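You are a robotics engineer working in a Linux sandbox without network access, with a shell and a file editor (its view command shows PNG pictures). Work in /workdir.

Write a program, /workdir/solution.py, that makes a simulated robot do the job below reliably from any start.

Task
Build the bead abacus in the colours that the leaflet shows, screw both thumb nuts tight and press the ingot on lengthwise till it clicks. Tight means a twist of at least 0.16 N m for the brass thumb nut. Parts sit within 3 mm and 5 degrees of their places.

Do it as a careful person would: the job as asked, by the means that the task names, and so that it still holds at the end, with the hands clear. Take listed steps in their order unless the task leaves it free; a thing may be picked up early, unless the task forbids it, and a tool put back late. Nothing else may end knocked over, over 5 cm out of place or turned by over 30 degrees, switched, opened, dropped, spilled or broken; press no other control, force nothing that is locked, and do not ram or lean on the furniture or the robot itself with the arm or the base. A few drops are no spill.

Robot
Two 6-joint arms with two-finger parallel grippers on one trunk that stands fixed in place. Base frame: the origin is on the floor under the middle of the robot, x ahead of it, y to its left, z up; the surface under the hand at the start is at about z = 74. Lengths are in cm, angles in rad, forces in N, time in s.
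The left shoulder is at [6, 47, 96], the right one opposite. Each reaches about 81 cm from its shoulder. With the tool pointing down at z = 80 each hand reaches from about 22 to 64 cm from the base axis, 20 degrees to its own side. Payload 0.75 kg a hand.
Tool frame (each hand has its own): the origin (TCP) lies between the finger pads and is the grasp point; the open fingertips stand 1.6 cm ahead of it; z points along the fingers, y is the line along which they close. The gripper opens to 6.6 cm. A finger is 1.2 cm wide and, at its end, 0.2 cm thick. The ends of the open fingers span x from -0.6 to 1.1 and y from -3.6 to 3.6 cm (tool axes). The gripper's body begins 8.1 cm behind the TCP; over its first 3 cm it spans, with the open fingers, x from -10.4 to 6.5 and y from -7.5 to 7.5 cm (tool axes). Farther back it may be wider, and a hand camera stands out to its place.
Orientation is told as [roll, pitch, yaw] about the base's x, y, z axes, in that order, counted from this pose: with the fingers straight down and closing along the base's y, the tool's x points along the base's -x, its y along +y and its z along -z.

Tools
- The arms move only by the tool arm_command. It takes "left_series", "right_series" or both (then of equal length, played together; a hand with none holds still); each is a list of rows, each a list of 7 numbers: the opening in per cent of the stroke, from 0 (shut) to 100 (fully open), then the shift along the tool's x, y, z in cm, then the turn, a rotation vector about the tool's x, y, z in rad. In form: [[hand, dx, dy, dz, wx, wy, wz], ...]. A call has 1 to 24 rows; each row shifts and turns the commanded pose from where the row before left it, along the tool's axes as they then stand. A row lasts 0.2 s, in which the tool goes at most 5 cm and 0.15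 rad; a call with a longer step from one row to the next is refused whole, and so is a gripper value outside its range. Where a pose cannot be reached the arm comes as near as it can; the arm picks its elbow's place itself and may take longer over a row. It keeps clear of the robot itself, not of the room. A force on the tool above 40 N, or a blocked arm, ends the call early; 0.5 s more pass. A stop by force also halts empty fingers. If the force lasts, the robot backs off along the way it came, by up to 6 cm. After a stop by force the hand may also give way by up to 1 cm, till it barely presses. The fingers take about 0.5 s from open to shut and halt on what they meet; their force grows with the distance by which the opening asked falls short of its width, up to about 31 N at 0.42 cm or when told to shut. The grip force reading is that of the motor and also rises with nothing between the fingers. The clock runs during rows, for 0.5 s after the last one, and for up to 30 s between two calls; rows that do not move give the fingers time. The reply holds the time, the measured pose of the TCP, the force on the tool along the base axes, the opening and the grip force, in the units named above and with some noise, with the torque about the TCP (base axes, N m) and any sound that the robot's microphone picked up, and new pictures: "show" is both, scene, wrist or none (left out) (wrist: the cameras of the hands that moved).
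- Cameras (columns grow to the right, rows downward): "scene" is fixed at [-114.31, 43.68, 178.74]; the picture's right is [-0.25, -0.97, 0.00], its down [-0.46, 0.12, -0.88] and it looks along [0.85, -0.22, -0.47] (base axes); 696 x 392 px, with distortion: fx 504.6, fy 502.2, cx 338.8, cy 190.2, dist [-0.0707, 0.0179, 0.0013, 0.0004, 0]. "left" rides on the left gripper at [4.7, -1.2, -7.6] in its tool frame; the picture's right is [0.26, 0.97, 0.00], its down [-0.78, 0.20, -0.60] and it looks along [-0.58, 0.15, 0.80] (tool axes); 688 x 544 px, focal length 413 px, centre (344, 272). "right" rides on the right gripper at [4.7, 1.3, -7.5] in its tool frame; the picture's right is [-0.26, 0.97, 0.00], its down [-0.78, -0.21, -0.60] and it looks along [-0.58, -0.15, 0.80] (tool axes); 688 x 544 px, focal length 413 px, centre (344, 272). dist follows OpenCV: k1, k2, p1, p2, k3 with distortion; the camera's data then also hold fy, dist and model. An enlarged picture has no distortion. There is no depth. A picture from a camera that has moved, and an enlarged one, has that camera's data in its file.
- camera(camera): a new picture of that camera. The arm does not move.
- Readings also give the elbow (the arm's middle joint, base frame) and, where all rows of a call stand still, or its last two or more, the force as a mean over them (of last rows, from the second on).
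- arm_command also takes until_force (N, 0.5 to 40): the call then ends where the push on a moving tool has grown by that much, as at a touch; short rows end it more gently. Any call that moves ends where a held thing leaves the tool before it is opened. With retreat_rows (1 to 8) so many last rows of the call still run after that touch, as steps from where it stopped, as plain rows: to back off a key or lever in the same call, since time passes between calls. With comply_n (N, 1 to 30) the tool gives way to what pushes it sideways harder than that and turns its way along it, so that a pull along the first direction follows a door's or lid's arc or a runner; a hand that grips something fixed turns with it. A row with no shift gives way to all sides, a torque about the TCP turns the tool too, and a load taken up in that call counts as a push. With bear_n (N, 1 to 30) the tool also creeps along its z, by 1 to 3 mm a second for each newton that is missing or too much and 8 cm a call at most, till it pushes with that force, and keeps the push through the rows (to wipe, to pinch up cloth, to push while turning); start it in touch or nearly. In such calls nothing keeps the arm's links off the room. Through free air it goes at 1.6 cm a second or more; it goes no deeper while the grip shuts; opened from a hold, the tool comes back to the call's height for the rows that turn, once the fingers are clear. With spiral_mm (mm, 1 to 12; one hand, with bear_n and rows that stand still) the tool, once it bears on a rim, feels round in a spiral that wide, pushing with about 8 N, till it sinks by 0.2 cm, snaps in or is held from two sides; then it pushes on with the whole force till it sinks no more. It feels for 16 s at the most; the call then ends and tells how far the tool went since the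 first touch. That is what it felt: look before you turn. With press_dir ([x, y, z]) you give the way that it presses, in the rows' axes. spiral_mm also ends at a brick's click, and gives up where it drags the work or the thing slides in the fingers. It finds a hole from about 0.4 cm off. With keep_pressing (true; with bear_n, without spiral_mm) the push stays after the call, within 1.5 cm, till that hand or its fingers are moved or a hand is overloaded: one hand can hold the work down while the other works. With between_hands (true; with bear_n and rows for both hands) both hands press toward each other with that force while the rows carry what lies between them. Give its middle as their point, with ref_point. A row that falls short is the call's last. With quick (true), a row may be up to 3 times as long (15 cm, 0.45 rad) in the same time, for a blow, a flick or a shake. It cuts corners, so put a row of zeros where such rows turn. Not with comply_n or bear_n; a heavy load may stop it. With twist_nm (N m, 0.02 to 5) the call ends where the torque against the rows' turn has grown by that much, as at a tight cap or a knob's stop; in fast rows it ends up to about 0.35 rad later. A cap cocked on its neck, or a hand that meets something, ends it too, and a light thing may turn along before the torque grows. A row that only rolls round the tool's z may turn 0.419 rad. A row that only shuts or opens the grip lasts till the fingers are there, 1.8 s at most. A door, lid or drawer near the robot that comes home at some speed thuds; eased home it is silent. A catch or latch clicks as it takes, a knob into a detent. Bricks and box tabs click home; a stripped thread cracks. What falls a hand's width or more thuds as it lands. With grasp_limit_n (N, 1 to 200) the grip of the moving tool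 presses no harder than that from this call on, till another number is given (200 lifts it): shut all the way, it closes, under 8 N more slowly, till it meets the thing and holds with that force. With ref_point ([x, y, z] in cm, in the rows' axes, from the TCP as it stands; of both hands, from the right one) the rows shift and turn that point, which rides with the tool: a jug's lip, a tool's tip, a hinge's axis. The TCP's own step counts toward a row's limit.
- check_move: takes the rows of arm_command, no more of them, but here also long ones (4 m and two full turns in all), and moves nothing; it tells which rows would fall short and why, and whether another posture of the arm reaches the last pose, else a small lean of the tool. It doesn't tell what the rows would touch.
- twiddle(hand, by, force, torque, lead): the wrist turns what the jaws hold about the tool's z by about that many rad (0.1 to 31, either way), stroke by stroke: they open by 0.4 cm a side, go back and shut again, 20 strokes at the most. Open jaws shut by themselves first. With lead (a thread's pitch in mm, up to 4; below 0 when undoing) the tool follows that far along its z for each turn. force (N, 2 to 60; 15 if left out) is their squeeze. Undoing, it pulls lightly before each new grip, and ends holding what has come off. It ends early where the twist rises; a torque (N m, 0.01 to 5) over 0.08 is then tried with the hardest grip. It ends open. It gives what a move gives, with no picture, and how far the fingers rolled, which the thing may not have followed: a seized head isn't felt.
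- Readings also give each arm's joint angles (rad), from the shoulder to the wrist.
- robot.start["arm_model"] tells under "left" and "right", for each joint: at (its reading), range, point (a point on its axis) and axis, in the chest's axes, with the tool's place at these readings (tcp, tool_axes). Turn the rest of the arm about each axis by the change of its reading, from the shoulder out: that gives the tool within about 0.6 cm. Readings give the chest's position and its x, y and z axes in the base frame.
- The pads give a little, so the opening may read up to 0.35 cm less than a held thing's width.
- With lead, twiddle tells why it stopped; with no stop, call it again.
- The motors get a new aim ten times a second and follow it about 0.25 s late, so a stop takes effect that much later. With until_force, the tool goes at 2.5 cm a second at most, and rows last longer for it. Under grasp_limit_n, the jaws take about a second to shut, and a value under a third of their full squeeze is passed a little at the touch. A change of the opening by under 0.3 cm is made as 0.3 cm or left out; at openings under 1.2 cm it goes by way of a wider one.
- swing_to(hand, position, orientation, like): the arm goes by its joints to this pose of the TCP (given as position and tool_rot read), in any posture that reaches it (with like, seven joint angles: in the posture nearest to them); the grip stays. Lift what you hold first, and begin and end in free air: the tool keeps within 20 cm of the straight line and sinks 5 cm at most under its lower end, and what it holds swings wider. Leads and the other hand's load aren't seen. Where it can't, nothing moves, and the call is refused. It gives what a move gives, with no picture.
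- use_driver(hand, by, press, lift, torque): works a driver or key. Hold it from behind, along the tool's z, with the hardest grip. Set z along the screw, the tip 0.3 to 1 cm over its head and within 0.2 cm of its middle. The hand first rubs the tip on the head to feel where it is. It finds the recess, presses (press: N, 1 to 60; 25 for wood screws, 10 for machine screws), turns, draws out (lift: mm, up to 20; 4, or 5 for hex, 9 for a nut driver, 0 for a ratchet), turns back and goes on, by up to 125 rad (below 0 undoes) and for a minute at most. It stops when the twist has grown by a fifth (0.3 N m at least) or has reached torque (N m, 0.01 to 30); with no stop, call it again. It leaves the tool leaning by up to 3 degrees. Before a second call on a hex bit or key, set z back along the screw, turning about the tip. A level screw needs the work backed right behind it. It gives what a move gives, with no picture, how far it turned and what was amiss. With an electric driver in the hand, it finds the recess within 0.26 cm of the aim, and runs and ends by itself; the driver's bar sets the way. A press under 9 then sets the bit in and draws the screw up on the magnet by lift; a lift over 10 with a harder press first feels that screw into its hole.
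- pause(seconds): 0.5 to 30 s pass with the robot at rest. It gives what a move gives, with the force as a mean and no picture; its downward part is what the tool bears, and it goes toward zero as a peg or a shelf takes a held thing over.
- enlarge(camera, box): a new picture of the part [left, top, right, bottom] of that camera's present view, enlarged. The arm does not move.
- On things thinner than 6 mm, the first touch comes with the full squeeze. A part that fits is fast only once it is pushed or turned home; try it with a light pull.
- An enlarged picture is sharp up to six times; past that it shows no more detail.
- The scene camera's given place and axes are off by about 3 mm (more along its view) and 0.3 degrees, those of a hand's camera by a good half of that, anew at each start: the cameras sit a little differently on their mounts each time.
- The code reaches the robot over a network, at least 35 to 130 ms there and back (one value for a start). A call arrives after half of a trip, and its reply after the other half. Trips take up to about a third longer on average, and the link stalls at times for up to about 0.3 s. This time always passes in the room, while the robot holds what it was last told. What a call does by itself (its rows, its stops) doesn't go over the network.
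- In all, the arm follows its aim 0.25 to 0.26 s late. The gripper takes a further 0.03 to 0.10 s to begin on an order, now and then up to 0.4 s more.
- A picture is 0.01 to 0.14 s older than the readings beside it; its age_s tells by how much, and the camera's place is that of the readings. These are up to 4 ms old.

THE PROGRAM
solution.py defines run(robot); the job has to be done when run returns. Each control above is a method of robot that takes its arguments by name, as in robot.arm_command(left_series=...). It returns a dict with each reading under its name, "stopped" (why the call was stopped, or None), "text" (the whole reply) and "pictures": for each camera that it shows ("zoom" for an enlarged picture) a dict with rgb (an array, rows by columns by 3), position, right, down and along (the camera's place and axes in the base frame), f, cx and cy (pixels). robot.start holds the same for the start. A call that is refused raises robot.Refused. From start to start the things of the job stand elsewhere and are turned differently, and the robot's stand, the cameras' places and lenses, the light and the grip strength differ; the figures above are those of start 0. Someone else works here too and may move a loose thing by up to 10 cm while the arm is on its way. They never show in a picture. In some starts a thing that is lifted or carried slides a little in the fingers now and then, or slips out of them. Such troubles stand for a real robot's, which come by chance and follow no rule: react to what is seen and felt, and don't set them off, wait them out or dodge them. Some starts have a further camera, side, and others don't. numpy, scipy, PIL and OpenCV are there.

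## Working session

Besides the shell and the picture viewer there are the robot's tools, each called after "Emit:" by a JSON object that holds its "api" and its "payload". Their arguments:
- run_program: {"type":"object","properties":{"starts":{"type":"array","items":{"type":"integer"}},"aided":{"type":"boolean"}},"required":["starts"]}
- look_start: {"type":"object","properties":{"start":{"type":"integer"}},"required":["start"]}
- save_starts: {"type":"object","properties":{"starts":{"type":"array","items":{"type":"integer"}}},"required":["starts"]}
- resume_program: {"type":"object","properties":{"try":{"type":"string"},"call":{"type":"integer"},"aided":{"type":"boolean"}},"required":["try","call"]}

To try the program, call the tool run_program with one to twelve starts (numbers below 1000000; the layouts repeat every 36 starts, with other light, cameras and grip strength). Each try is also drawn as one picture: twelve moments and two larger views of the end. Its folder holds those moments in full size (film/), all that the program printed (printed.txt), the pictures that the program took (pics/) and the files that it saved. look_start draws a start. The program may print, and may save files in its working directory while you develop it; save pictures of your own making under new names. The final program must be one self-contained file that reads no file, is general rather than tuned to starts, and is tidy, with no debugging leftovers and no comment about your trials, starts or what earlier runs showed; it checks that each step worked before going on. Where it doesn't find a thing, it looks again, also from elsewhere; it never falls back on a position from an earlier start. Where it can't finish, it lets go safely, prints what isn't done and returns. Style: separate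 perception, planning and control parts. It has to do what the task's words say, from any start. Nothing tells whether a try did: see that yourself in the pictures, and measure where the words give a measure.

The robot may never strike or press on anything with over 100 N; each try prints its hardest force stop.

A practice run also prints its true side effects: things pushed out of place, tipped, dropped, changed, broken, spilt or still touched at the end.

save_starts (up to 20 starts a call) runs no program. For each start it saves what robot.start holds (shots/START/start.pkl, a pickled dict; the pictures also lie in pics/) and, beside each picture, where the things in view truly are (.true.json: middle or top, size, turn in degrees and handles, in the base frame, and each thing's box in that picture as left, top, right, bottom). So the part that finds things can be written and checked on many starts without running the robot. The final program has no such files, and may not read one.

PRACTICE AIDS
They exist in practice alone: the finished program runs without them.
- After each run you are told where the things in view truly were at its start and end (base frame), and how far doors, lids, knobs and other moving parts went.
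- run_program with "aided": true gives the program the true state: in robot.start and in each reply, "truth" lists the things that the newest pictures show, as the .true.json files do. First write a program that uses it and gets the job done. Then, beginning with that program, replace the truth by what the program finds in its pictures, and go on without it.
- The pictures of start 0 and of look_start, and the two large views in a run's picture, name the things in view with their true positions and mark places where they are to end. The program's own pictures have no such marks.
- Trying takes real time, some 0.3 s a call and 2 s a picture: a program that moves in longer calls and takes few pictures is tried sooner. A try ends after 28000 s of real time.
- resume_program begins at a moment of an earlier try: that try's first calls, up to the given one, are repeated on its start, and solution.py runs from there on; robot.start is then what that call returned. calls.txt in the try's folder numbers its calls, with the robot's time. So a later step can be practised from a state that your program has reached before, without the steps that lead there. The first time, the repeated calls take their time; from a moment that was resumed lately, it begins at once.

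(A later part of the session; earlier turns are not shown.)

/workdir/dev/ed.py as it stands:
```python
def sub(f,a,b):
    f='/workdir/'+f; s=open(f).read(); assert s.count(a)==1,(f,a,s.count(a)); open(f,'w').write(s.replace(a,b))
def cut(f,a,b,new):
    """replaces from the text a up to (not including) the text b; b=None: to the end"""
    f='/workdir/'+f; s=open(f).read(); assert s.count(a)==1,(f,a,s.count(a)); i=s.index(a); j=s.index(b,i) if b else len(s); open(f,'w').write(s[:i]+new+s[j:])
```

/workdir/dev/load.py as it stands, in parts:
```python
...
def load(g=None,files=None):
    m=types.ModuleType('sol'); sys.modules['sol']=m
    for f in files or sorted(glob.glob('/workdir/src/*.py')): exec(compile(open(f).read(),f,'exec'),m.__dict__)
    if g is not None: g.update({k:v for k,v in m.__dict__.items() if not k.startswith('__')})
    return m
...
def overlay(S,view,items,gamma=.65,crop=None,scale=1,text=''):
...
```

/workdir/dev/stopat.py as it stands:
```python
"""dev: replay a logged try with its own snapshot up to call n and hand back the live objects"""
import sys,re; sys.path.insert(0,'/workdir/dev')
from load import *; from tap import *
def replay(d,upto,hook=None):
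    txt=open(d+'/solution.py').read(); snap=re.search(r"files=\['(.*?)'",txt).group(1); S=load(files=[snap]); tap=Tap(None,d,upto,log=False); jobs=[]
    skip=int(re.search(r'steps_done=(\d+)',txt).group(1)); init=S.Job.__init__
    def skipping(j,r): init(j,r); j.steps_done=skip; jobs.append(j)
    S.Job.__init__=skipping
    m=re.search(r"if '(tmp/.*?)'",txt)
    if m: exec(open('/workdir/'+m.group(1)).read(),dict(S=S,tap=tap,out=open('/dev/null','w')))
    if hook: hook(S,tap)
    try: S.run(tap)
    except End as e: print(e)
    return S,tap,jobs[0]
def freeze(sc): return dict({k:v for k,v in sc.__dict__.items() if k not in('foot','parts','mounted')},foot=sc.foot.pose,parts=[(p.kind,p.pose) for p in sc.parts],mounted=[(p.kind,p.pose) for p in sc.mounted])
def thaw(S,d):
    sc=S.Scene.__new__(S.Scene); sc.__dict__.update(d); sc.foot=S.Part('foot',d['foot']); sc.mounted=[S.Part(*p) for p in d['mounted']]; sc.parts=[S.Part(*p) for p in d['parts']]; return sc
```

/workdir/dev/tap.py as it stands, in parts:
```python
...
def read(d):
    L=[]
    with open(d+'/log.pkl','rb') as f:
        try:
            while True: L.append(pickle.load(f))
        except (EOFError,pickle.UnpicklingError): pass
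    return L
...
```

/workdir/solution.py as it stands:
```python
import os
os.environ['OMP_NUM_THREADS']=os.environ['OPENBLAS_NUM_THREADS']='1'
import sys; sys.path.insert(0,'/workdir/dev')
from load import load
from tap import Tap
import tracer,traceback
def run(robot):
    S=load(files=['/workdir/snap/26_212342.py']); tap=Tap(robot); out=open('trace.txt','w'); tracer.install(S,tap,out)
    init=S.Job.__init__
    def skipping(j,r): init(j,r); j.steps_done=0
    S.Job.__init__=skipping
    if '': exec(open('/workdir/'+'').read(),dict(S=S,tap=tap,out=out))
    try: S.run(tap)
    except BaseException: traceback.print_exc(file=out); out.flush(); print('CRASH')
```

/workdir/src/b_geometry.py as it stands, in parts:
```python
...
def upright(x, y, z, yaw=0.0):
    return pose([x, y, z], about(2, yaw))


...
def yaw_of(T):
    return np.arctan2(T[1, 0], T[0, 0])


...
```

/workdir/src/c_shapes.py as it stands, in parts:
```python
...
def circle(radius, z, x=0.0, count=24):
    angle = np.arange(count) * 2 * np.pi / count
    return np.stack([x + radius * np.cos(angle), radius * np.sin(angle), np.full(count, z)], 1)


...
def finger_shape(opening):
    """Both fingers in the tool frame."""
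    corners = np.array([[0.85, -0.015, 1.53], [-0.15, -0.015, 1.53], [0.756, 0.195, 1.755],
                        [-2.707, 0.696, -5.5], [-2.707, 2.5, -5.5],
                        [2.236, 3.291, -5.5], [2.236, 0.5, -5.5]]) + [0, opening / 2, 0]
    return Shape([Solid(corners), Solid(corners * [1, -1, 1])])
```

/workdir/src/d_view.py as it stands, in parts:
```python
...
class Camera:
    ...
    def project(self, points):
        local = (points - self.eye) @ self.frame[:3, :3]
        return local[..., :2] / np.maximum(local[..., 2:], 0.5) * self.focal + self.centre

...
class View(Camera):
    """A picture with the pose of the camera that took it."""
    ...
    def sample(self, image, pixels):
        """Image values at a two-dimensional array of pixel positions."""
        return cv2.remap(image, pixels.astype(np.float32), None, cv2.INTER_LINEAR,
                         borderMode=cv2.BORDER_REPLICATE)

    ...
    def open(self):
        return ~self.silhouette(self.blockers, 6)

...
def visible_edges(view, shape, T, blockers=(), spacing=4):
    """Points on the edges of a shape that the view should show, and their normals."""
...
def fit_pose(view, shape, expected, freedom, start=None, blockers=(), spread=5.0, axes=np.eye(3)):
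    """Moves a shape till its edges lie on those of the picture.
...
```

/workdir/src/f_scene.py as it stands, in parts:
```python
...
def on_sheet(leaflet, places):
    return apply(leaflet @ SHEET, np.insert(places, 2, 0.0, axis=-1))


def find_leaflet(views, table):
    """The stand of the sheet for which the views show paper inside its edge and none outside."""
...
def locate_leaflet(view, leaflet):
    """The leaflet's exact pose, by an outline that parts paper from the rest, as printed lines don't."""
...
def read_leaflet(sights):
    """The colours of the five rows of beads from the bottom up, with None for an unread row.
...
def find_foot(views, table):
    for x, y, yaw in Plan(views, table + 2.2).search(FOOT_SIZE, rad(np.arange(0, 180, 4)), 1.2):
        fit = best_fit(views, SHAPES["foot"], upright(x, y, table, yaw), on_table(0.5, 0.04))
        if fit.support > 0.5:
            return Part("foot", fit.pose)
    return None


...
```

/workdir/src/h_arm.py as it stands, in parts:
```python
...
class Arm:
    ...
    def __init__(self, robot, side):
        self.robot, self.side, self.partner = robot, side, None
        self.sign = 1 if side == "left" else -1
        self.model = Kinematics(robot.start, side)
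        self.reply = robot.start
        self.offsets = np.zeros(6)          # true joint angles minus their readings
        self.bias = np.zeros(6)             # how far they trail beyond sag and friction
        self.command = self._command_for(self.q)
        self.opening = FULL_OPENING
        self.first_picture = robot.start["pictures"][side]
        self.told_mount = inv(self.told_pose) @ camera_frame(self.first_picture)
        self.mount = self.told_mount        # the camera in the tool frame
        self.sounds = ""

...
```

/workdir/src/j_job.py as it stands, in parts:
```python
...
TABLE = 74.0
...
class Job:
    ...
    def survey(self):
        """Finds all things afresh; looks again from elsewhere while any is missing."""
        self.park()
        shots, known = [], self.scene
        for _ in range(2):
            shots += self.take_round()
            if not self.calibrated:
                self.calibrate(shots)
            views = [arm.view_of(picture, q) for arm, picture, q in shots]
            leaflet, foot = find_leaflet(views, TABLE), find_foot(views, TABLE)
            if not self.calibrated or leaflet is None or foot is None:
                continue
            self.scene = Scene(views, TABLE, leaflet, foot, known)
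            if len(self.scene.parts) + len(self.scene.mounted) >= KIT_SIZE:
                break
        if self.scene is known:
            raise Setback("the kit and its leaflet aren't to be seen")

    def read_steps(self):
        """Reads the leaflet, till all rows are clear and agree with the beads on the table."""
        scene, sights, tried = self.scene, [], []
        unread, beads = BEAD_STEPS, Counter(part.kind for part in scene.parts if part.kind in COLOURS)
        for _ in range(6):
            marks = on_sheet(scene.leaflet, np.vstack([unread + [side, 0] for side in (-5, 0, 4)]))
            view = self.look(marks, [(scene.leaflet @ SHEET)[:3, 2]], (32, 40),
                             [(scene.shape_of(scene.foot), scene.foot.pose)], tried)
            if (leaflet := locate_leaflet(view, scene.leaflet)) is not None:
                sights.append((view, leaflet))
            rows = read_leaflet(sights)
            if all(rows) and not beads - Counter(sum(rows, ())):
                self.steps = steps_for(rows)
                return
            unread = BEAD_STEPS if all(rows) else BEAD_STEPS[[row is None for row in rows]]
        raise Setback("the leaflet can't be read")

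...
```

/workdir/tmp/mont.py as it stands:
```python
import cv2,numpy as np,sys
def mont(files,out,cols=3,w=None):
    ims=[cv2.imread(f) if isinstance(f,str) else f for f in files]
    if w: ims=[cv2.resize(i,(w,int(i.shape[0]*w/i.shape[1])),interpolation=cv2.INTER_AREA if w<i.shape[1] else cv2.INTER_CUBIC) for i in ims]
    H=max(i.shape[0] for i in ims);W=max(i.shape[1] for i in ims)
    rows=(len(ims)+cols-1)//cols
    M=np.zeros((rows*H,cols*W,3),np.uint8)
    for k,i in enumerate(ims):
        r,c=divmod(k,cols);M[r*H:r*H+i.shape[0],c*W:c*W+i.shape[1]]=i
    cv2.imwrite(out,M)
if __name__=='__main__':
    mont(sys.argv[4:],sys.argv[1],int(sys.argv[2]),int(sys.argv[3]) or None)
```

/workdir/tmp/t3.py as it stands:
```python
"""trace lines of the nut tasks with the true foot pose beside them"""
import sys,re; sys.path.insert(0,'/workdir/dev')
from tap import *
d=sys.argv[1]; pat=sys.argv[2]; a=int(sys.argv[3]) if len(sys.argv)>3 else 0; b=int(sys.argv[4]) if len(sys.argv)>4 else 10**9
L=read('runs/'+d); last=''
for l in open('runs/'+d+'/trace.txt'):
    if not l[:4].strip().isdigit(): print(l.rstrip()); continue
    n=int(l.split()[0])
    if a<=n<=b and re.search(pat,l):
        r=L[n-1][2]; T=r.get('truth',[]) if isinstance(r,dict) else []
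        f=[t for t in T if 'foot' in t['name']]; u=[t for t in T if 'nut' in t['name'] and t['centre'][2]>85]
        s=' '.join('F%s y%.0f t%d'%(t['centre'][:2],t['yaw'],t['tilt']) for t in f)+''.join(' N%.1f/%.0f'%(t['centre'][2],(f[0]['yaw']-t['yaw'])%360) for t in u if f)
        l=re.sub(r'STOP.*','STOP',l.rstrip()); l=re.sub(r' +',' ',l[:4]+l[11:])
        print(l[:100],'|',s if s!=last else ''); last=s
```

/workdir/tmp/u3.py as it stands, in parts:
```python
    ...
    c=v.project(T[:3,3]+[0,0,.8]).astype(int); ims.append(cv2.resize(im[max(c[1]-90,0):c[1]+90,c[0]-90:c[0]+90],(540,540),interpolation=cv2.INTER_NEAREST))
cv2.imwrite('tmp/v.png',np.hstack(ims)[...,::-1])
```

```bash
cd /workdir && cat src/f_scene.py
```

```text
# ---------------------------------------------------------------- perception: the leaflet

# Where on the sheet the bead steps show the middle one of their three new beads.
BEAD_STEPS = np.array([[-5.05, 21.6], [5.05, 22.05], [15.2, 22.55], [-15.15, 14.1], [5.05, 15.4]])
NEXT_ROD = np.array([1.27, -0.18])


def on_sheet(leaflet, places):
    return apply(leaflet @ SHEET, np.insert(places, 2, 0.0, axis=-1))


def find_leaflet(views, table):
    """The stand of the sheet for which the views show paper inside its edge and none outside."""
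    places = grid(np.arange(-24, 24.1, 2), np.arange(-3, 34, 2))
    gap = outline_gap(places, upright(0, SHEET_SIZE[1] / 2, 0), SHEET_SIZE)
    places, wanted = places[gap > -3.5], -np.sign(gap[gap > -3.5])
    papers = []
    for view in views:
        red, blue, light = np.moveaxis(view.tint, -1, 0)
        paper = (np.abs(red - 0.25) < 0.2) & (np.abs(blue) < 0.15) & (light > -0.15)
        papers.append(np.pad((np.float32(paper) - 0.35) * view.open, 1))
    stands = grid(np.arange(44, 84, 3), np.arange(-39, 40, 3), rad(np.arange(-130, -49, 10)))
    for step in (1.0, 0.35, 0.0):
        frames = pose(np.insert(stands[:, :2], 2, table, axis=1), about(2, stands[:, 2]))
        points = on_sheet(frames, places)
        score = sum(view.sample(paper, view.project(points) + 1) @ wanted
                    for view, paper in zip(views, papers))
        stands = stands[score.argmax()] + step * grid(*[np.arange(-3, 4)] * 3) * [1, 1, rad(3)]
    return frames[score.argmax()] if score.max() > 40 else None


def locate_leaflet(view, leaflet):
    """The leaflet's exact pose, by an outline that parts paper from the rest, as printed lines don't."""
    best, best_share = None, 0.75
    for shift in (0, -1.2, 1.2, -2.4, 2.4):
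        fit = fit_pose(view, SHEET_SHAPE, leaflet @ upright(shift, 0, 0),
                       np.array([0.5, 0.5, 0.2, 0.01, 0.01, 0.02]), spread=8)
        if fit.support > 0.6 and fit.count > 100:
            points, normals = visible_edges(view, SHEET_SHAPE, fit.pose)
            across = view.project(points)[:, None] + normals[:, None] * [[-3.5], [3.5]]
            steps = np.diff(np.log(view.sample(view.rgb, across) + 4), axis=1)[:, 0]
            if (share := np.mean(norm(steps, axis=1) > 0.15)) > best_share:
                best, best_share = fit.pose, share
    return best


def read_leaflet(sights):
    """The colours of the five rows of beads from the bottom up, with None for an unread row.

    Each sight is a view with the leaflet's pose in it.
    The rows are the same from either side, so both outer beads vote on one colour.
    """
    patch = grid(np.linspace(-0.25, 0.25, 5), np.linspace(-0.12, 0.2, 4))
    votes = np.zeros((len(BEAD_STEPS), 2, len(COLOURS)))
    for view, leaflet in sights:
        for (row, step), rod in product(enumerate(BEAD_STEPS), (-1, 0, 1)):
            centres = np.array([step + rod * NEXT_ROD, step + [-3.9, 0]])
            pixels = view.project(on_sheet(leaflet, centres[:, None] + patch))
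            if view.inside(pixels).all() and view.sample(np.uint8(view.open), pixels).all():
                bead, paper = np.log(view.sample(view.rgb, pixels) + 4).mean(1)
                red, green, blue = bead - paper
                lead = {"red": red - green - 0.1, "green": 2 * (green - red), "white": 0.17,
                        "yellow": green - blue - 0.05}
                votes[row, abs(rod), COLOURS.index(max(lead, key=lead.get))] += 1
    clear = (votes.max(-1) > votes.sum(-1) / 2).all(-1)
    return [(COLOURS[outer], COLOURS[middle], COLOURS[outer]) if read else None
            for (middle, outer), read in zip(votes.argmax(-1), clear)]


# ---------------------------------------------------------------- perception: the whole table


def best_fit(views, shape, expected, freedom):
    fits = [fit_pose(view, shape, expected, freedom) for view in views]
    return max(fits, key=lambda fit: fit.support**3 * fit.count)


def find_foot(views, table):
    for x, y, yaw in Plan(views, table + 2.2).search(FOOT_SIZE, rad(np.arange(0, 180, 4)), 1.2):
        fit = best_fit(views, SHAPES["foot"], upright(x, y, table, yaw), on_table(0.5, 0.04))
        if fit.support > 0.5:
            return Part("foot", fit.pose)
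    return None


def find_bars(views, table, tall, kinds):
    bars = {}
    for x, y, yaw in Plan(views, table + 1.2, tall).search((20, 2.8), rad(np.arange(0, 180, 3)), 1.2):
        guess = upright(x, y, table, yaw)
        kind = material(views, (SHAPES["beam"], guess))
        if kind in kinds and kind not in bars:
            fit = best_fit(views, SHAPES[kind], guess, on_table(0.5, 0.04))
            if fit.support > 0.6:
                bars[kind] = Part(kind, fit.pose)
    return list(bars.values())


def find_small_parts(views, table, plan, bars):
    """Merges what the views show singly, and drops what another view shows to be bare table."""
    sightings = [part for view in views for part in spot_small_parts(view, table)]
    parts = []
    while sightings:
        group = max(([other for other in sightings if norm(other.xy - part.xy) < 1.0]
                     for part in sightings), key=len)
        sightings = [part for part in sightings if part not in group]
        kind = Counter(part.kind for part in group).most_common(1)[0][0]
        group = [part for part in group if part.kind == kind]
        xy = np.median([part.xy for part in group], 0)
        yaw = np.angle(sum(np.exp(2j * yaw_of(part.pose)) for part in group)) / 2
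        apart = all(other.gap(xy) > 0.7 for other in parts + bars)
        if apart and plan.covered[Plan.cell(xy + circle(0.6, 0)[:, :2])].mean() > 0.7:
            parts.append(Part(kind, upright(*xy, table, yaw)))
    return parts


class Scene:
    """What lies where on the table, from a round of views."""

    def __init__(self, views, table, leaflet, foot, earlier=None):
        self.table, self.leaflet, self.foot = table, leaflet, foot
        self.mounted = earlier.mounted if earlier else []   # parts on the foot, posed in its frame
        self.misses = earlier.misses if earlier else []     # tool poses that led to a setback
        if earlier and abs(wrap(yaw_of(foot.pose) - yaw_of(earlier.foot.pose))) > np.pi / 2:
            foot.pose = foot.pose @ upright(0, 0, 0, np.pi)
        tall = [(self.shape_of(foot), foot.pose), (Shape([LEAFLET]), leaflet)]
        plan = Plan(views, table + 0.9, tall)
        bars = find_bars(views, table, tall, set(BARS) - {slot.kind for slot in self.mounted})
        self.parts = bars + find_small_parts(views, table, plan, bars)
        self._map_the_rest(plan)

    def place_foot(self, seen):
        """Notes the foot as standing on the table, with its pins' tips where a view had them."""
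        self.foot.pose = upright(*apply(seen, UP * RAIL_TOP)[:2], self.table, yaw_of(seen))

    def shape_of(self, part, but=()):
        """A part's shape; the foot's takes in what is mounted on it."""
        if part is not self.foot:
            return SHAPES[part.kind]
        return Shape(SHAPES["foot"].solids + [Solid(apply(slot.pose, solid.corners))
                                              for slot in self.mounted if slot not in but
                                              for solid in SHAPES[slot.kind].solids])

    def _map_the_rest(self, plan):
        """Distance maps: to the table's edge, and to small and large things that aren't ours."""
        def opened(cells, width):
            disc = cv2.getStructuringElement(cv2.MORPH_ELLIPSE, (int(width / Plan.CELL) | 1,) * 2)
            return cv2.morphologyEx(np.uint8(cells), cv2.MORPH_OPEN, disc) > 0

        pieces, _ = ndimage.label(opened(plan.bare, 2.0))
        top = pieces == np.bincount(pieces.ravel())[1:].argmax() + 1
        top = cv2.fillConvexPoly(np.uint8(top), cv2.convexHull(cv2.findNonZero(np.uint8(top))), 1) > 0
        strange = plan.covered & top
        for part in [self.foot, *self.parts]:
            strange &= part.gap(Plan.XY) > 1.0
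        self.to_edge = Plan.distance_to(~top)
        self.to_clutter = {3.0: Plan.distance_to(opened(strange, 1.2)),     # by likely height
                           14.0: Plan.distance_to(opened(strange, 4.0))}
```

```bash
cd /workdir && cat > tmp/u6.py <<'E'
import sys; sys.path.insert(0,'/workdir/dev')
from stopat import *
calls=[]
def hook(S,tap):
    f=S.locate_leaflet
    def g(view,leaflet):
        r=f(view,leaflet); calls.append((tap.n,view,leaflet,r)); return r
    S.locate_leaflet=g
S,tap,job=replay('runs/025_start133',128,hook)
ims=[]
for n,v,T,r in calls:
    print(n,T[:3,3],np.degrees(S.yaw_of(T)).round(),None if r is None else (r[:3,3],np.degrees(S.yaw_of(r)).round()))
for k in (0,1,6,7,12):
    n,v,T,r=calls[k]
    im=overlay(S,v,[(S.SHEET_SHAPE,T if r is None else r)],text=str(n)+(' none' if r is None else ''))
    for p in v.project(S.on_sheet(T if r is None else r,S.BEAD_STEPS)): cv2.circle(im,tuple(int(a) for a in p),5,(0,0,255),1)
    ims.append(cv2.resize(im,None,fx=.75,fy=.75))
ims.append(0*ims[0])
cv2.imwrite('tmp/v.png',np.vstack([np.hstack(ims[:3]),np.hstack(ims[3:])]))
print([t for e in read('runs/025_start133')[:40] if isinstance(e[2],dict) for t in e[2].get('truth',[]) if 'leaf' in t['name']][:1])
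E
python3 tmp/u6.py; sed -n '/^SHEET/,/^$/p;/^LEAFLET/,/^$/p' src/c_shapes.py
```

```text
Setback: the leaflet can't be read
Setback: the leaflet can't be read
log ended
33 [66. -6. 74.] -83.0 None
36 [66. -6. 74.] -83.0 (array([66.26, -5.86, 74.15]), np.float64(-83.0))
38 [66. -6. 74.] -83.0 None
41 [66. -6. 74.] -83.0 None
43 [66. -6. 74.] -83.0 None
45 [66. -6. 74.] -83.0 None
80 [66.   -5.65 74.  ] -83.0 None
83 [66.   -5.65 74.  ] -83.0 (array([66.02, -5.7 , 74.15]), np.float64(-83.0))
85 [66.   -5.65 74.  ] -83.0 None
88 [66.   -5.65 74.  ] -83.0 None
90 [66.   -5.65 74.  ] -83.0 None
92 [66.   -5.65 74.  ] -83.0 None
127 [ 66.65 -12.    74.  ] -83.0 (array([ 67.1 , -11.69,  74.06]), np.float64(-82.0))
[]
SHEET_SIZE = (42.1, 30.4)
SHEET = pose(R=about(0, rad(60.4)))
SHEET_CORNERS = apply(SHEET, rectangle(*SHEET_SIZE, 0) + [0, SHEET_SIZE[1] / 2, 0])
SHEET_SHAPE = Shape([Solid([*SHEET_CORNERS, [0, 10, 13]])])
LEAFLET = Solid([*SHEET_CORNERS, [-21, 21, 0], [21, 21, 0]])
LEAFLET = Solid([*SHEET_CORNERS, [-21, 21, 0], [21, 21, 0]])
```

View /workdir/tmp/v.png

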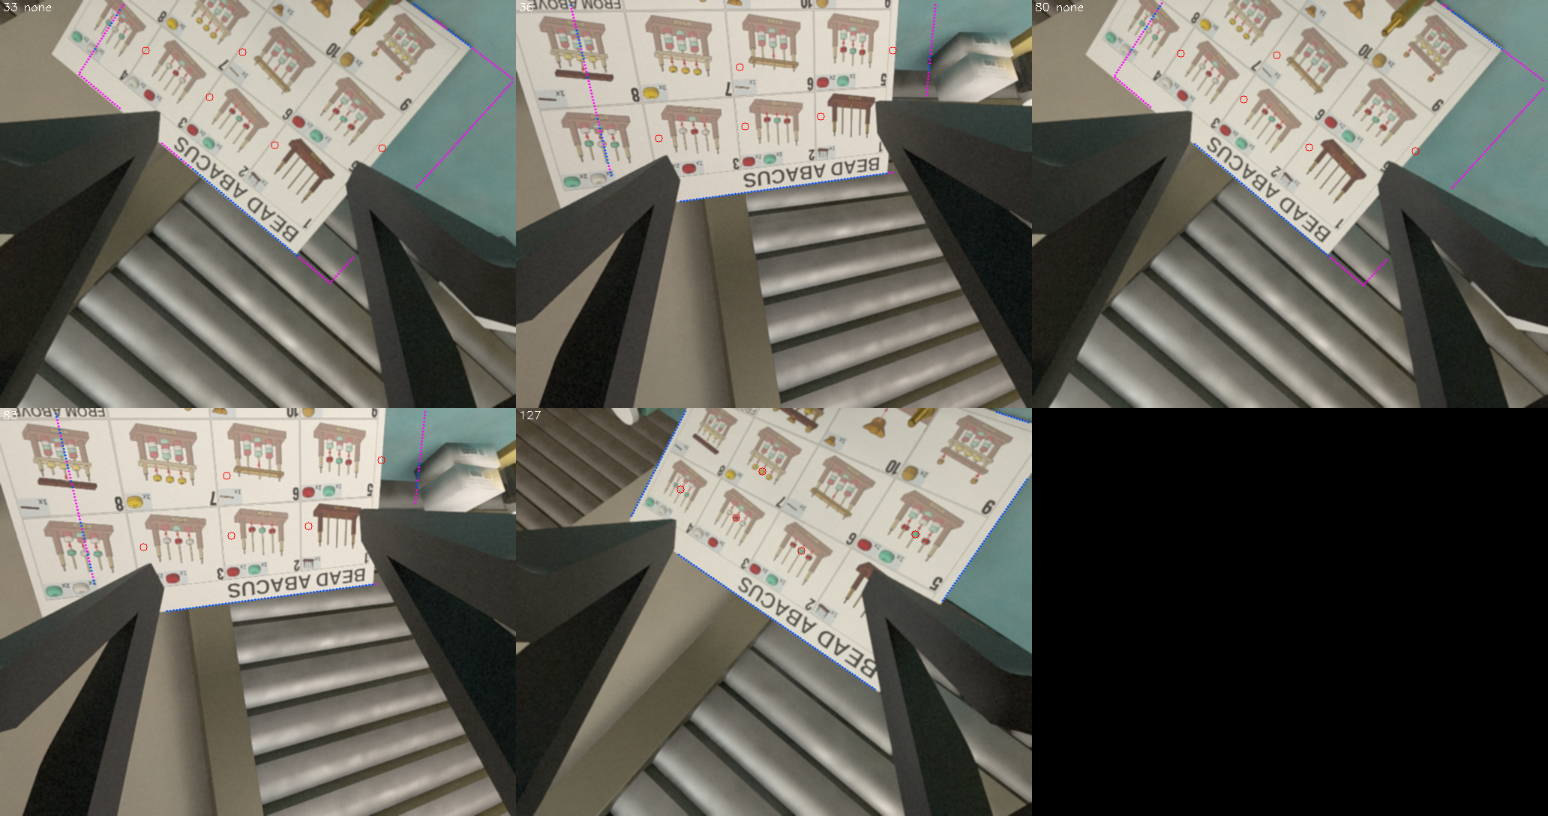

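```bash
cd /workdir && cat > tmp/u7.py <<'E'
import sys,io,contextlib,glob; sys.path.insert(0,'/workdir/dev')
from stopat import *
cases=[]
for d in sorted(glob.glob('runs/02[345]_start*')):
    def hook(S,tap):
        f=S.locate_leaflet
        def g(view,leaflet):
            r=f(view,leaflet); cases.append((d,tap.n,tap.last['pictures'],view.frame,[(T) for s,T in view.blockers],leaflet,r)); return r
        S.locate_leaflet=g
    with contextlib.redirect_stdout(io.StringIO()): replay(d,128 if '133' in d else 42,hook)
pickle.dump(cases,open('tmp/leaf2.pkl','wb')); print(len(cases))
E
python3 tmp/u7.py; cat > tmp/u8.py <<'E'
import sys,time; sys.path.insert(0,'/workdir/dev')
from load import *; S=load(globals())
for d,n,pics,frame,tools,leaflet,r in pickle.load(open('tmp/leaf2.pkl','rb')):
    view=View(list(pics.values())[0],frame,[(finger_shape(6.6),tools[0])]); res=[]; t=time.time()
    for shift in np.arange(-9,9.1,1.2):
        fit = fit_pose(view, SHEET_SHAPE, leaflet @ upright(shift, 0, 0),np.array([0.5, 0.5, 0.2, 0.01, 0.01, 0.02]), spread=8)
        if fit.count>50:
            points, normals = visible_edges(view, SHEET_SHAPE, fit.pose)
            across = view.project(points)[:, None] + normals[:, None] * [[-3.5], [3.5]]
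            steps = np.diff(np.log(view.sample(view.rgb, across) + 4), axis=1)[:, 0]
            res.append((fit.support,np.mean(norm(steps, axis=1) > 0.15),(inv(leaflet)@fit.pose)[0,3],fit.count))
    res.sort(key=lambda x:-x[0]*x[1]); b=res[0]; o=[x for x in res if abs(x[2]-b[2])>.4][:1]
    print(d[5:],n,'old',None if r is None else round((inv(leaflet)@r)[0,3],1),'|',' | '.join('%.2f %.2f x%.1f n%d'%x for x in [b]+o),'%.1fs'%(time.time()-t))
E
python3 tmp/u8.py
```

```text
30
023_start11 33 old -0.2 | 1.00 1.00 x-0.2 n211 | 0.94 0.83 x0.8 n209 0.2s
023_start2 33 old 0.1 | 1.00 1.00 x0.1 n202 | 0.94 0.74 x1.2 n207 0.2s
023_start3 33 old 0.0 | 1.00 1.00 x0.0 n210 | 0.92 0.76 x1.2 n209 0.2s
023_start3 35 old 0.2 | 1.00 1.00 x0.2 n128 | 0.90 0.56 x1.2 n124 0.2s
023_start6 33 old 0.4 | 1.00 1.00 x0.3 n152 | 0.71 0.83 x-2.4 n161 0.2s
024_start123 33 old 0.2 | 1.00 1.00 x0.2 n216 | 0.83 0.65 x1.2 n216 0.2s
024_start125 33 old 0.0 | 0.98 0.98 x0.0 n215 | 0.70 0.78 x-7.7 n175 0.2s
024_start127 33 old 0.2 | 1.00 1.00 x0.2 n198 | 0.92 0.72 x1.3 n205 0.2s
024_start128 33 old 0.0 | 1.00 1.00 x0.0 n206 | 0.72 0.79 x-8.7 n155 0.2s
024_start129 33 old 0.4 | 1.00 1.00 x0.4 n177 | 0.83 0.86 x-7.8 n108 0.2s
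024_start130 33 old -0.1 | 1.00 1.00 x-0.1 n211 | 0.72 0.80 x-8.6 n164 0.2s
025_start128 33 old 0.3 | 1.00 1.00 x0.3 n207 | 0.75 0.78 x-7.8 n161 0.2s
025_start129 33 old 0.1 | 1.00 1.00 x0.1 n176 | 0.81 0.85 x-7.9 n109 0.2s
025_start132 33 old 0.2 | 1.00 1.00 x0.2 n215 | 0.93 0.75 x1.3 n214 0.2s
025_start133 33 old None | 1.00 1.00 x5.8 n208 | 0.82 0.60 x6.8 n205 0.2s
025_start133 36 old -0.1 | 1.00 1.00 x5.9 n127 | 0.80 0.90 x-4.6 n153 0.2s
025_start133 38 old None | 1.00 1.00 x6.1 n103 | 0.93 0.60 x7.1 n98 0.2s
025_start133 41 old None | 0.97 1.00 x6.0 n197 | 0.83 0.71 x7.1 n195 0.2s
025_start133 43 old None | 1.00 1.00 x6.0 n176 | 0.62 0.60 x-5.5 n162 0.2s
025_start133 45 old None | 0.99 0.99 x6.2 n204 | 0.68 0.85 x9.1 n193 0.2s
025_start133 80 old None | 1.00 1.00 x6.1 n209 | 0.83 0.59 x7.2 n206 0.2s
025_start133 83 old 0.1 | 1.00 1.00 x6.4 n124 | 0.82 0.89 x-4.3 n151 0.2s
025_start133 85 old None | 1.00 1.00 x6.5 n101 | 0.90 0.61 x7.5 n96 0.1s
025_start133 88 old None | 0.97 1.00 x6.4 n200 | 0.83 0.71 x7.4 n197 0.2s
025_start133 90 old None | 1.00 1.00 x6.4 n172 | 0.86 0.64 x7.2 n169 0.2s
025_start133 92 old None | 0.99 0.99 x6.4 n205 | 0.67 0.84 x9.3 n193 0.2s
025_start133 127 old -0.3 | 1.00 1.00 x-0.3 n182 | 0.84 0.87 x-8.9 n118 0.2s
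025_start134 33 old -0.1 | 1.00 1.00 x-0.1 n211 | 0.70 0.85 x-8.6 n181 0.2s
025_start134 35 old 0.1 | 1.00 1.00 x0.1 n203 | 0.88 0.75 x1.3 n208 0.2s
025_start135 33 old 2.8 | 1.00 1.00 x2.8 n151 | 0.97 0.69 x1.7 n156 0.2s
```

```bash
cd /workdir && python3 - <<'E'
import sys; sys.path.insert(0,'dev')
from ed import *
f='src/f_scene.py'
cut(f,'    best, best_share = None, 0.75','def read_leaflet','''    best, best_score = None, 0.8
    for shift in np.arange(-12, 12.1, 1.2):
        fit = fit_pose(view, SHEET_SHAPE, leaflet @ upright(shift, 0, 0),
                       np.array([0.5, 0.5, 0.2, 0.01, 0.01, 0.02]), spread=8)
        if fit.support > 0.6 and fit.count > 90:
            points, normals = visible_edges(view, SHEET_SHAPE, fit.pose)
            across = view.project(points)[:, None] + normals[:, None] * [[-3.5], [3.5]]
            steps = np.diff(np.log(view.sample(view.rgb, across) + 4), axis=1)[:, 0]
            if (score := fit.support * np.mean(norm(steps, axis=1) > 0.15)) > best_score:
                best, best_score = fit.pose, score
    return best


''')
f='src/j_job.py'
sub(f,'''            leaflet, foot = find_leaflet(views, TABLE), find_foot(views, TABLE)
''','''            leaflet = known.leaflet if self.steps else find_leaflet(views, TABLE)
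            foot = find_foot(views, TABLE)
''')
sub(f,'''                sights.append((view, leaflet))
''','''                sights.append((view, leaflet))
                scene.leaflet = upright(*leaflet[:2, 3], scene.table, yaw_of(leaflet))
''')
E
cat > tmp/u8.py <<'E'
import sys,time; sys.path.insert(0,'/workdir/dev')
from load import *; S=load(globals()); o=[]
for d,n,pics,frame,tools,leaflet,r in pickle.load(open('tmp/leaf2.pkl','rb')):
    view=View(list(pics.values())[0],frame,[(finger_shape(6.6),tools[0])]); T=locate_leaflet(view,leaflet)
    o.append('NONE' if T is None else '%.1f:'%(inv(leaflet)@T)[0,3]+','.join(''.join(c[0] for c in x) if x else '-' for x in read_leaflet([(view,T)])))
print(*o,sep='  ')
E
python3 tmp/u8.py
python3 tmp/t3.py 025_start135 '.' 60 78; echo; python3 tmp/t3.py 025_start128 '.' 742 796
```

```text
-0.2:rgr,wrw,gwg,rgr,yyy  0.1:rgr,wrw,gwg,rgr,yyy  0.0:rgr,wrw,gwg,-,yyy  0.2:rgr,-,-,rgr,yyy  0.4:rgr,wrw,gwg,rgr,yyy  0.2:rgr,wrw,gwg,rgr,yyy  0.0:rgr,wrw,gwg,rgr,yyy  0.2:rgr,wrw,gwg,rgr,yyy  0.0:rgr,wrw,gwg,rgr,yyy  0.4:rgr,wrw,gwg,rgr,yyy  -0.1:rgr,wrw,gwg,rgr,yyy  0.3:rgr,wrw,gwg,rgr,yyy  0.1:rgr,wrw,gwg,rgr,yyy  0.2:rgr,wrw,gwg,rgr,yyy  5.8:rgr,wrw,gwg,rgr,yyy  6.0:rgr,wrw,gwg,rgr,yyy  6.1:rgr,wrw,-,rgr,-  6.0:rgr,-,-,rgr,-  6.0:-,-,-,rgr,-  6.1:wgw,www,www,rgr,www  6.1:rgr,wrw,gwg,rgr,yyy  6.3:rgr,wrw,gwg,rgr,yyy  6.5:rgr,wrw,-,rgr,-  6.4:rgr,-,-,rgr,-  6.4:-,-,-,rgr,-  6.5:wgw,www,www,rgr,www  -0.3:rgr,wrw,gwg,rgr,yyy  -0.1:rgr,wrw,gwg,-,yyy  0.1:rgr,wrw,gwg,rgr,yyy  2.8:rgr,wrw,gwg,rgr,yyy
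 60 part ingot sup 0.95 n 78 x2 [-0.01 -0.04 0.01][-0.0 0.0 1.3] | F[52.2, -6.8] y-90 t0
 62 settle in 1 [-0.06 0.04 -0.08] | 
 62 aim off 0.07 in 0 lean 0.3 | 
 63 grip w 2.52 | 
 64 held sup 0.95 n 84 [-0.00 0.04 2.27] d[0.02 0.04 0.02][0.1 -0.6 0.2] | 
 66 travel [38 18 80] err [0.0 0.0 0.1] 3.8s | 
 71 travel [30 45 104] err [-0.0 -0.1 0.1] 3.7s | 
 71 TASK right foot [52.4 -6.9] tilt 20 cost 1.0 to [32 0] | 
 72 travel [51 -8 96] err [-0.1 -0.0 -0.2] 3.6s | 
 73 foot sup 0.93 n 463 [-0.06 -0.10 -0.36][-0.6 0.3 0.3] -true[0.18 -0.11 -0.36] | 
 75 settle in 1 [0.03 -0.05 -0.14] | 
 75 aim off 0.06 in 0 lean 20.0 | 
 76 grip w 0.55 | 
 77 !!!! SETBACK in perform : a part slipped out of the right hand | F[51.7, -7.1] y-89 t0

 742 travel [23 6 103] err [-0.1 -0.1 0.0] 3.8s | F[27.7, -1.0] y-79 t0 N91.7/194 N91.7/89
 743 foot sup 0.77 n 582 x2 [-0.18 0.18 -0.55][0.5 0.1 0.3] -true[0.19 0.22 -0.55] | F[27.7, -1.0] y-79 t0
 743 mounted nut sup 0.74 n 42 x3 [-0.01 -0.09 0.10][0.0 0.0 -0.0] | 
 743 SEEN 1 of 1 seated 1 | 
 744 travel [21 0 109] err [0.0 -0.2 -0.0] 2.8s | 
 745 foot sup 0.78 n 599 [-0.03 0.18 -0.34][0.4 -0.4 -0.1] -true[0.13 0.28 -0.34] | 
 745 mounted nut sup 0.65 n 34 x3 [-0.01 0.04 0.56][-0.0 -0.0 0.0] | 
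 745 mounted nut sup 0.71 n 31 x3 [-0.04 -0.06 0.03][0.0 -0.0 0.0] | 
 747 travel [33 -4 102] err [0.3 0.2 0.3] 7.1s | 
 748 foot sup 0.87 n 253 [-0.11 -0.28 -0.24][0.3 0.1 0.3] -true[-0.02 -0.09 -0.24] | F[27.7, -1.0] y-79 t0 N91.7/194
 748 mounted nut sup 0.79 n 43 x2 [0.07 -0.01 0.22][-0.0 0.0 -0.0] | 
 748 SEEN 2 of 2 seated 2 | 
 748 SEEN 0 of 0 seated 0 | 
 749 travel [30 45 104] err [-0.6 0.0 0.2] 5.0s | 
 749 TASK right ingot [29.9 -25.9] tilt 0 cost 3.0 slot [0.0 16.6] | 
 750 travel [30 -26 82] err [0.3 0.1 -0.0] 3.6s | 
 751 part ingot sup 1.00 n 74 x2 [-0.05 0.06 -0.02][-0.0 -0.0 1.4] -true[-0.07 0.51 -0.02] | 
 753 settle in 1 [-0.01 0.06 0.01] | 
 753 aim off 0.07 in 0 lean 0.2 | 
 754 grip w 2.52 | 
 755 held sup 0.99 n 78 [0.08 0.09 2.36] d[0.04 0.09 0.05][0.1 -0.6 -0.3] -true[0.04 0.50 -0.07] | 
 758 travel [31 -1 96] err [-0.2 0.0 0.2] 8.8s | 
 759 held sup 0.77 n 77 x3 [-0.07 -0.14 2.43] d[-0.15 -0.23 0.07][-0.6 -2.4 -4.5] | 
 759 foot sup 0.87 n 315 [-0.25 0.42 -0.08][-0.1 0.5 0.2] -true[-0.18 0.30 -0.08] | 
 761 settle in 1 [-0.07 -0.04 -0.07] | 
 762 held sup 0.92 n 79 [-0.11 -0.15 2.40] d[-0.04 -0.01 -0.03][-0.2 -0.9 1.6] -true[-0.16 0.25 -0.2 | 
 767 aim off 0.06 in 5 lean 3.7 | 
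 768 sink 1.26 -> [0.14 0.08 -0.62] F 5.0 | 
 769 held sup 0.86 n 79 [-0.07 -0.15 2.38] d[0.04 -0.00 -0.02][-0.2 0.2 0.5] -true[-0.19 0.23 -0.31] | 
 770 thread MISS | 
 772 travel [24 -1 96] err [0.2 -0.1 0.0] 7.8s | 
 773 held sup 0.75 n 76 x9 [-0.22 0.09 2.50] d[-0.15 0.24 0.12][0.3 -0.5 0.7] -true[0.04 0.79 -0.42] | F[27.7, -1.0] y-79 t0 N91.7/194 N91.7/89
 773 foot sup 0.79 n 393 [-0.06 0.22 -0.17][-0.1 0.1 -0.2] -true[-0.15 0.55 -0.17] | 
 775 settle in 1 [0.06 0.05 0.16] | 
 776 held sup 0.83 n 77 [-0.25 0.10 2.47] d[-0.03 0.01 -0.03][-0.2 -1.3 -2.5] -true[0.02 0.81 -0.43] | 
 777 aim off 0.04 in 1 lean 4.4 | 
 778 sink 1.49 -> [-0.06 0.02 -0.86] F 7.5 | 
 779 held sup 0.78 n 77 [-0.22 0.08 2.49] d[0.03 -0.02 0.02][-0.3 0.2 1.4] -true[0.02 0.76 -0.46] ti | 
 780 thread MISS | 
 782 travel [28 -2 96] err [0.0 0.1 -0.2] 7.6s | 
 783 held sup 0.97 n 78 [-0.15 -0.12 2.43] d[0.07 -0.19 -0.06][-0.6 0.5 -0.0] -true[-0.15 0.20 -0.38 | F[27.7, -1.0] y-79 t0 N91.7/194
 783 foot sup 0.71 n 178 x47 [-0.23 -0.69 -0.29][-0.2 1.0 -0.5] -true[-0.20 -0.10 -0.29] | 
 785 settle in 1 [0.15 0.00 0.06] | 
 786 held sup 0.96 n 79 [-0.12 -0.09 2.46] d[0.03 0.02 0.03][-0.1 0.1 -0.1] -true[-0.15 0.27 -0.41]  | 
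 787 aim off 0.06 in 1 lean 5.9 | 
 788 sink 1.29 -> [-0.22 0.16 -1.11] F 2.1 | 
 789 held sup 0.89 n 79 [-0.15 -0.12 2.45] d[-0.03 -0.02 -0.00][-0.2 -0.1 -0.1] -true[-0.16 0.24 -0. | 
 789 thread depth 0.62 | 
 790 press F 4.5 [0.02 0.02] z 92.93 | 
 791 press F 9.2 [0.02 0.02] z 92.91 | 
 792 press F 12.0 [0.02 0.05] z 92.74 | 
 793 press F 15.1 [0.02 0.05] z 92.73 | 
 794 press F 17.7 [0.02 0.04] z 92.73 | 
 795 press F 20.5 [0.04 0.04] z 92.62 heard: snap | F[27.7, -1.1] y-79 t0 N91.7/194
```

```bash
cd /workdir && ls runs/025_start132 | grep -v '^im0' ; ls runs/025_start132/film; grep -n -i -E "torque|snap|twist" runs/025_start132/calls.txt | cut -c1-260 | head; sed -n '100,103p' runs/025_start132/calls.txt | cut -c1-250; du -sh runs; df -h . | tail -1
```

```text
calls.txt
film
film.png
log.pkl
pics
printed.txt
solution.py
trace.txt
00_0s.png
01_37s.png
02_96s.png
03_140s.png
04_196s.png
05_279s.png
06_431s.png
07_592s.png
08_731s.png
09_857s.png
10_1057s.png
11_1203s.png
100 190.6 s arm_command
101 193.6 s arm_command
102 193.7 s camera
103 196.1 s arm_command
7.3G	runs
/dev/vda        252G  9.0G   73G  12% /
```

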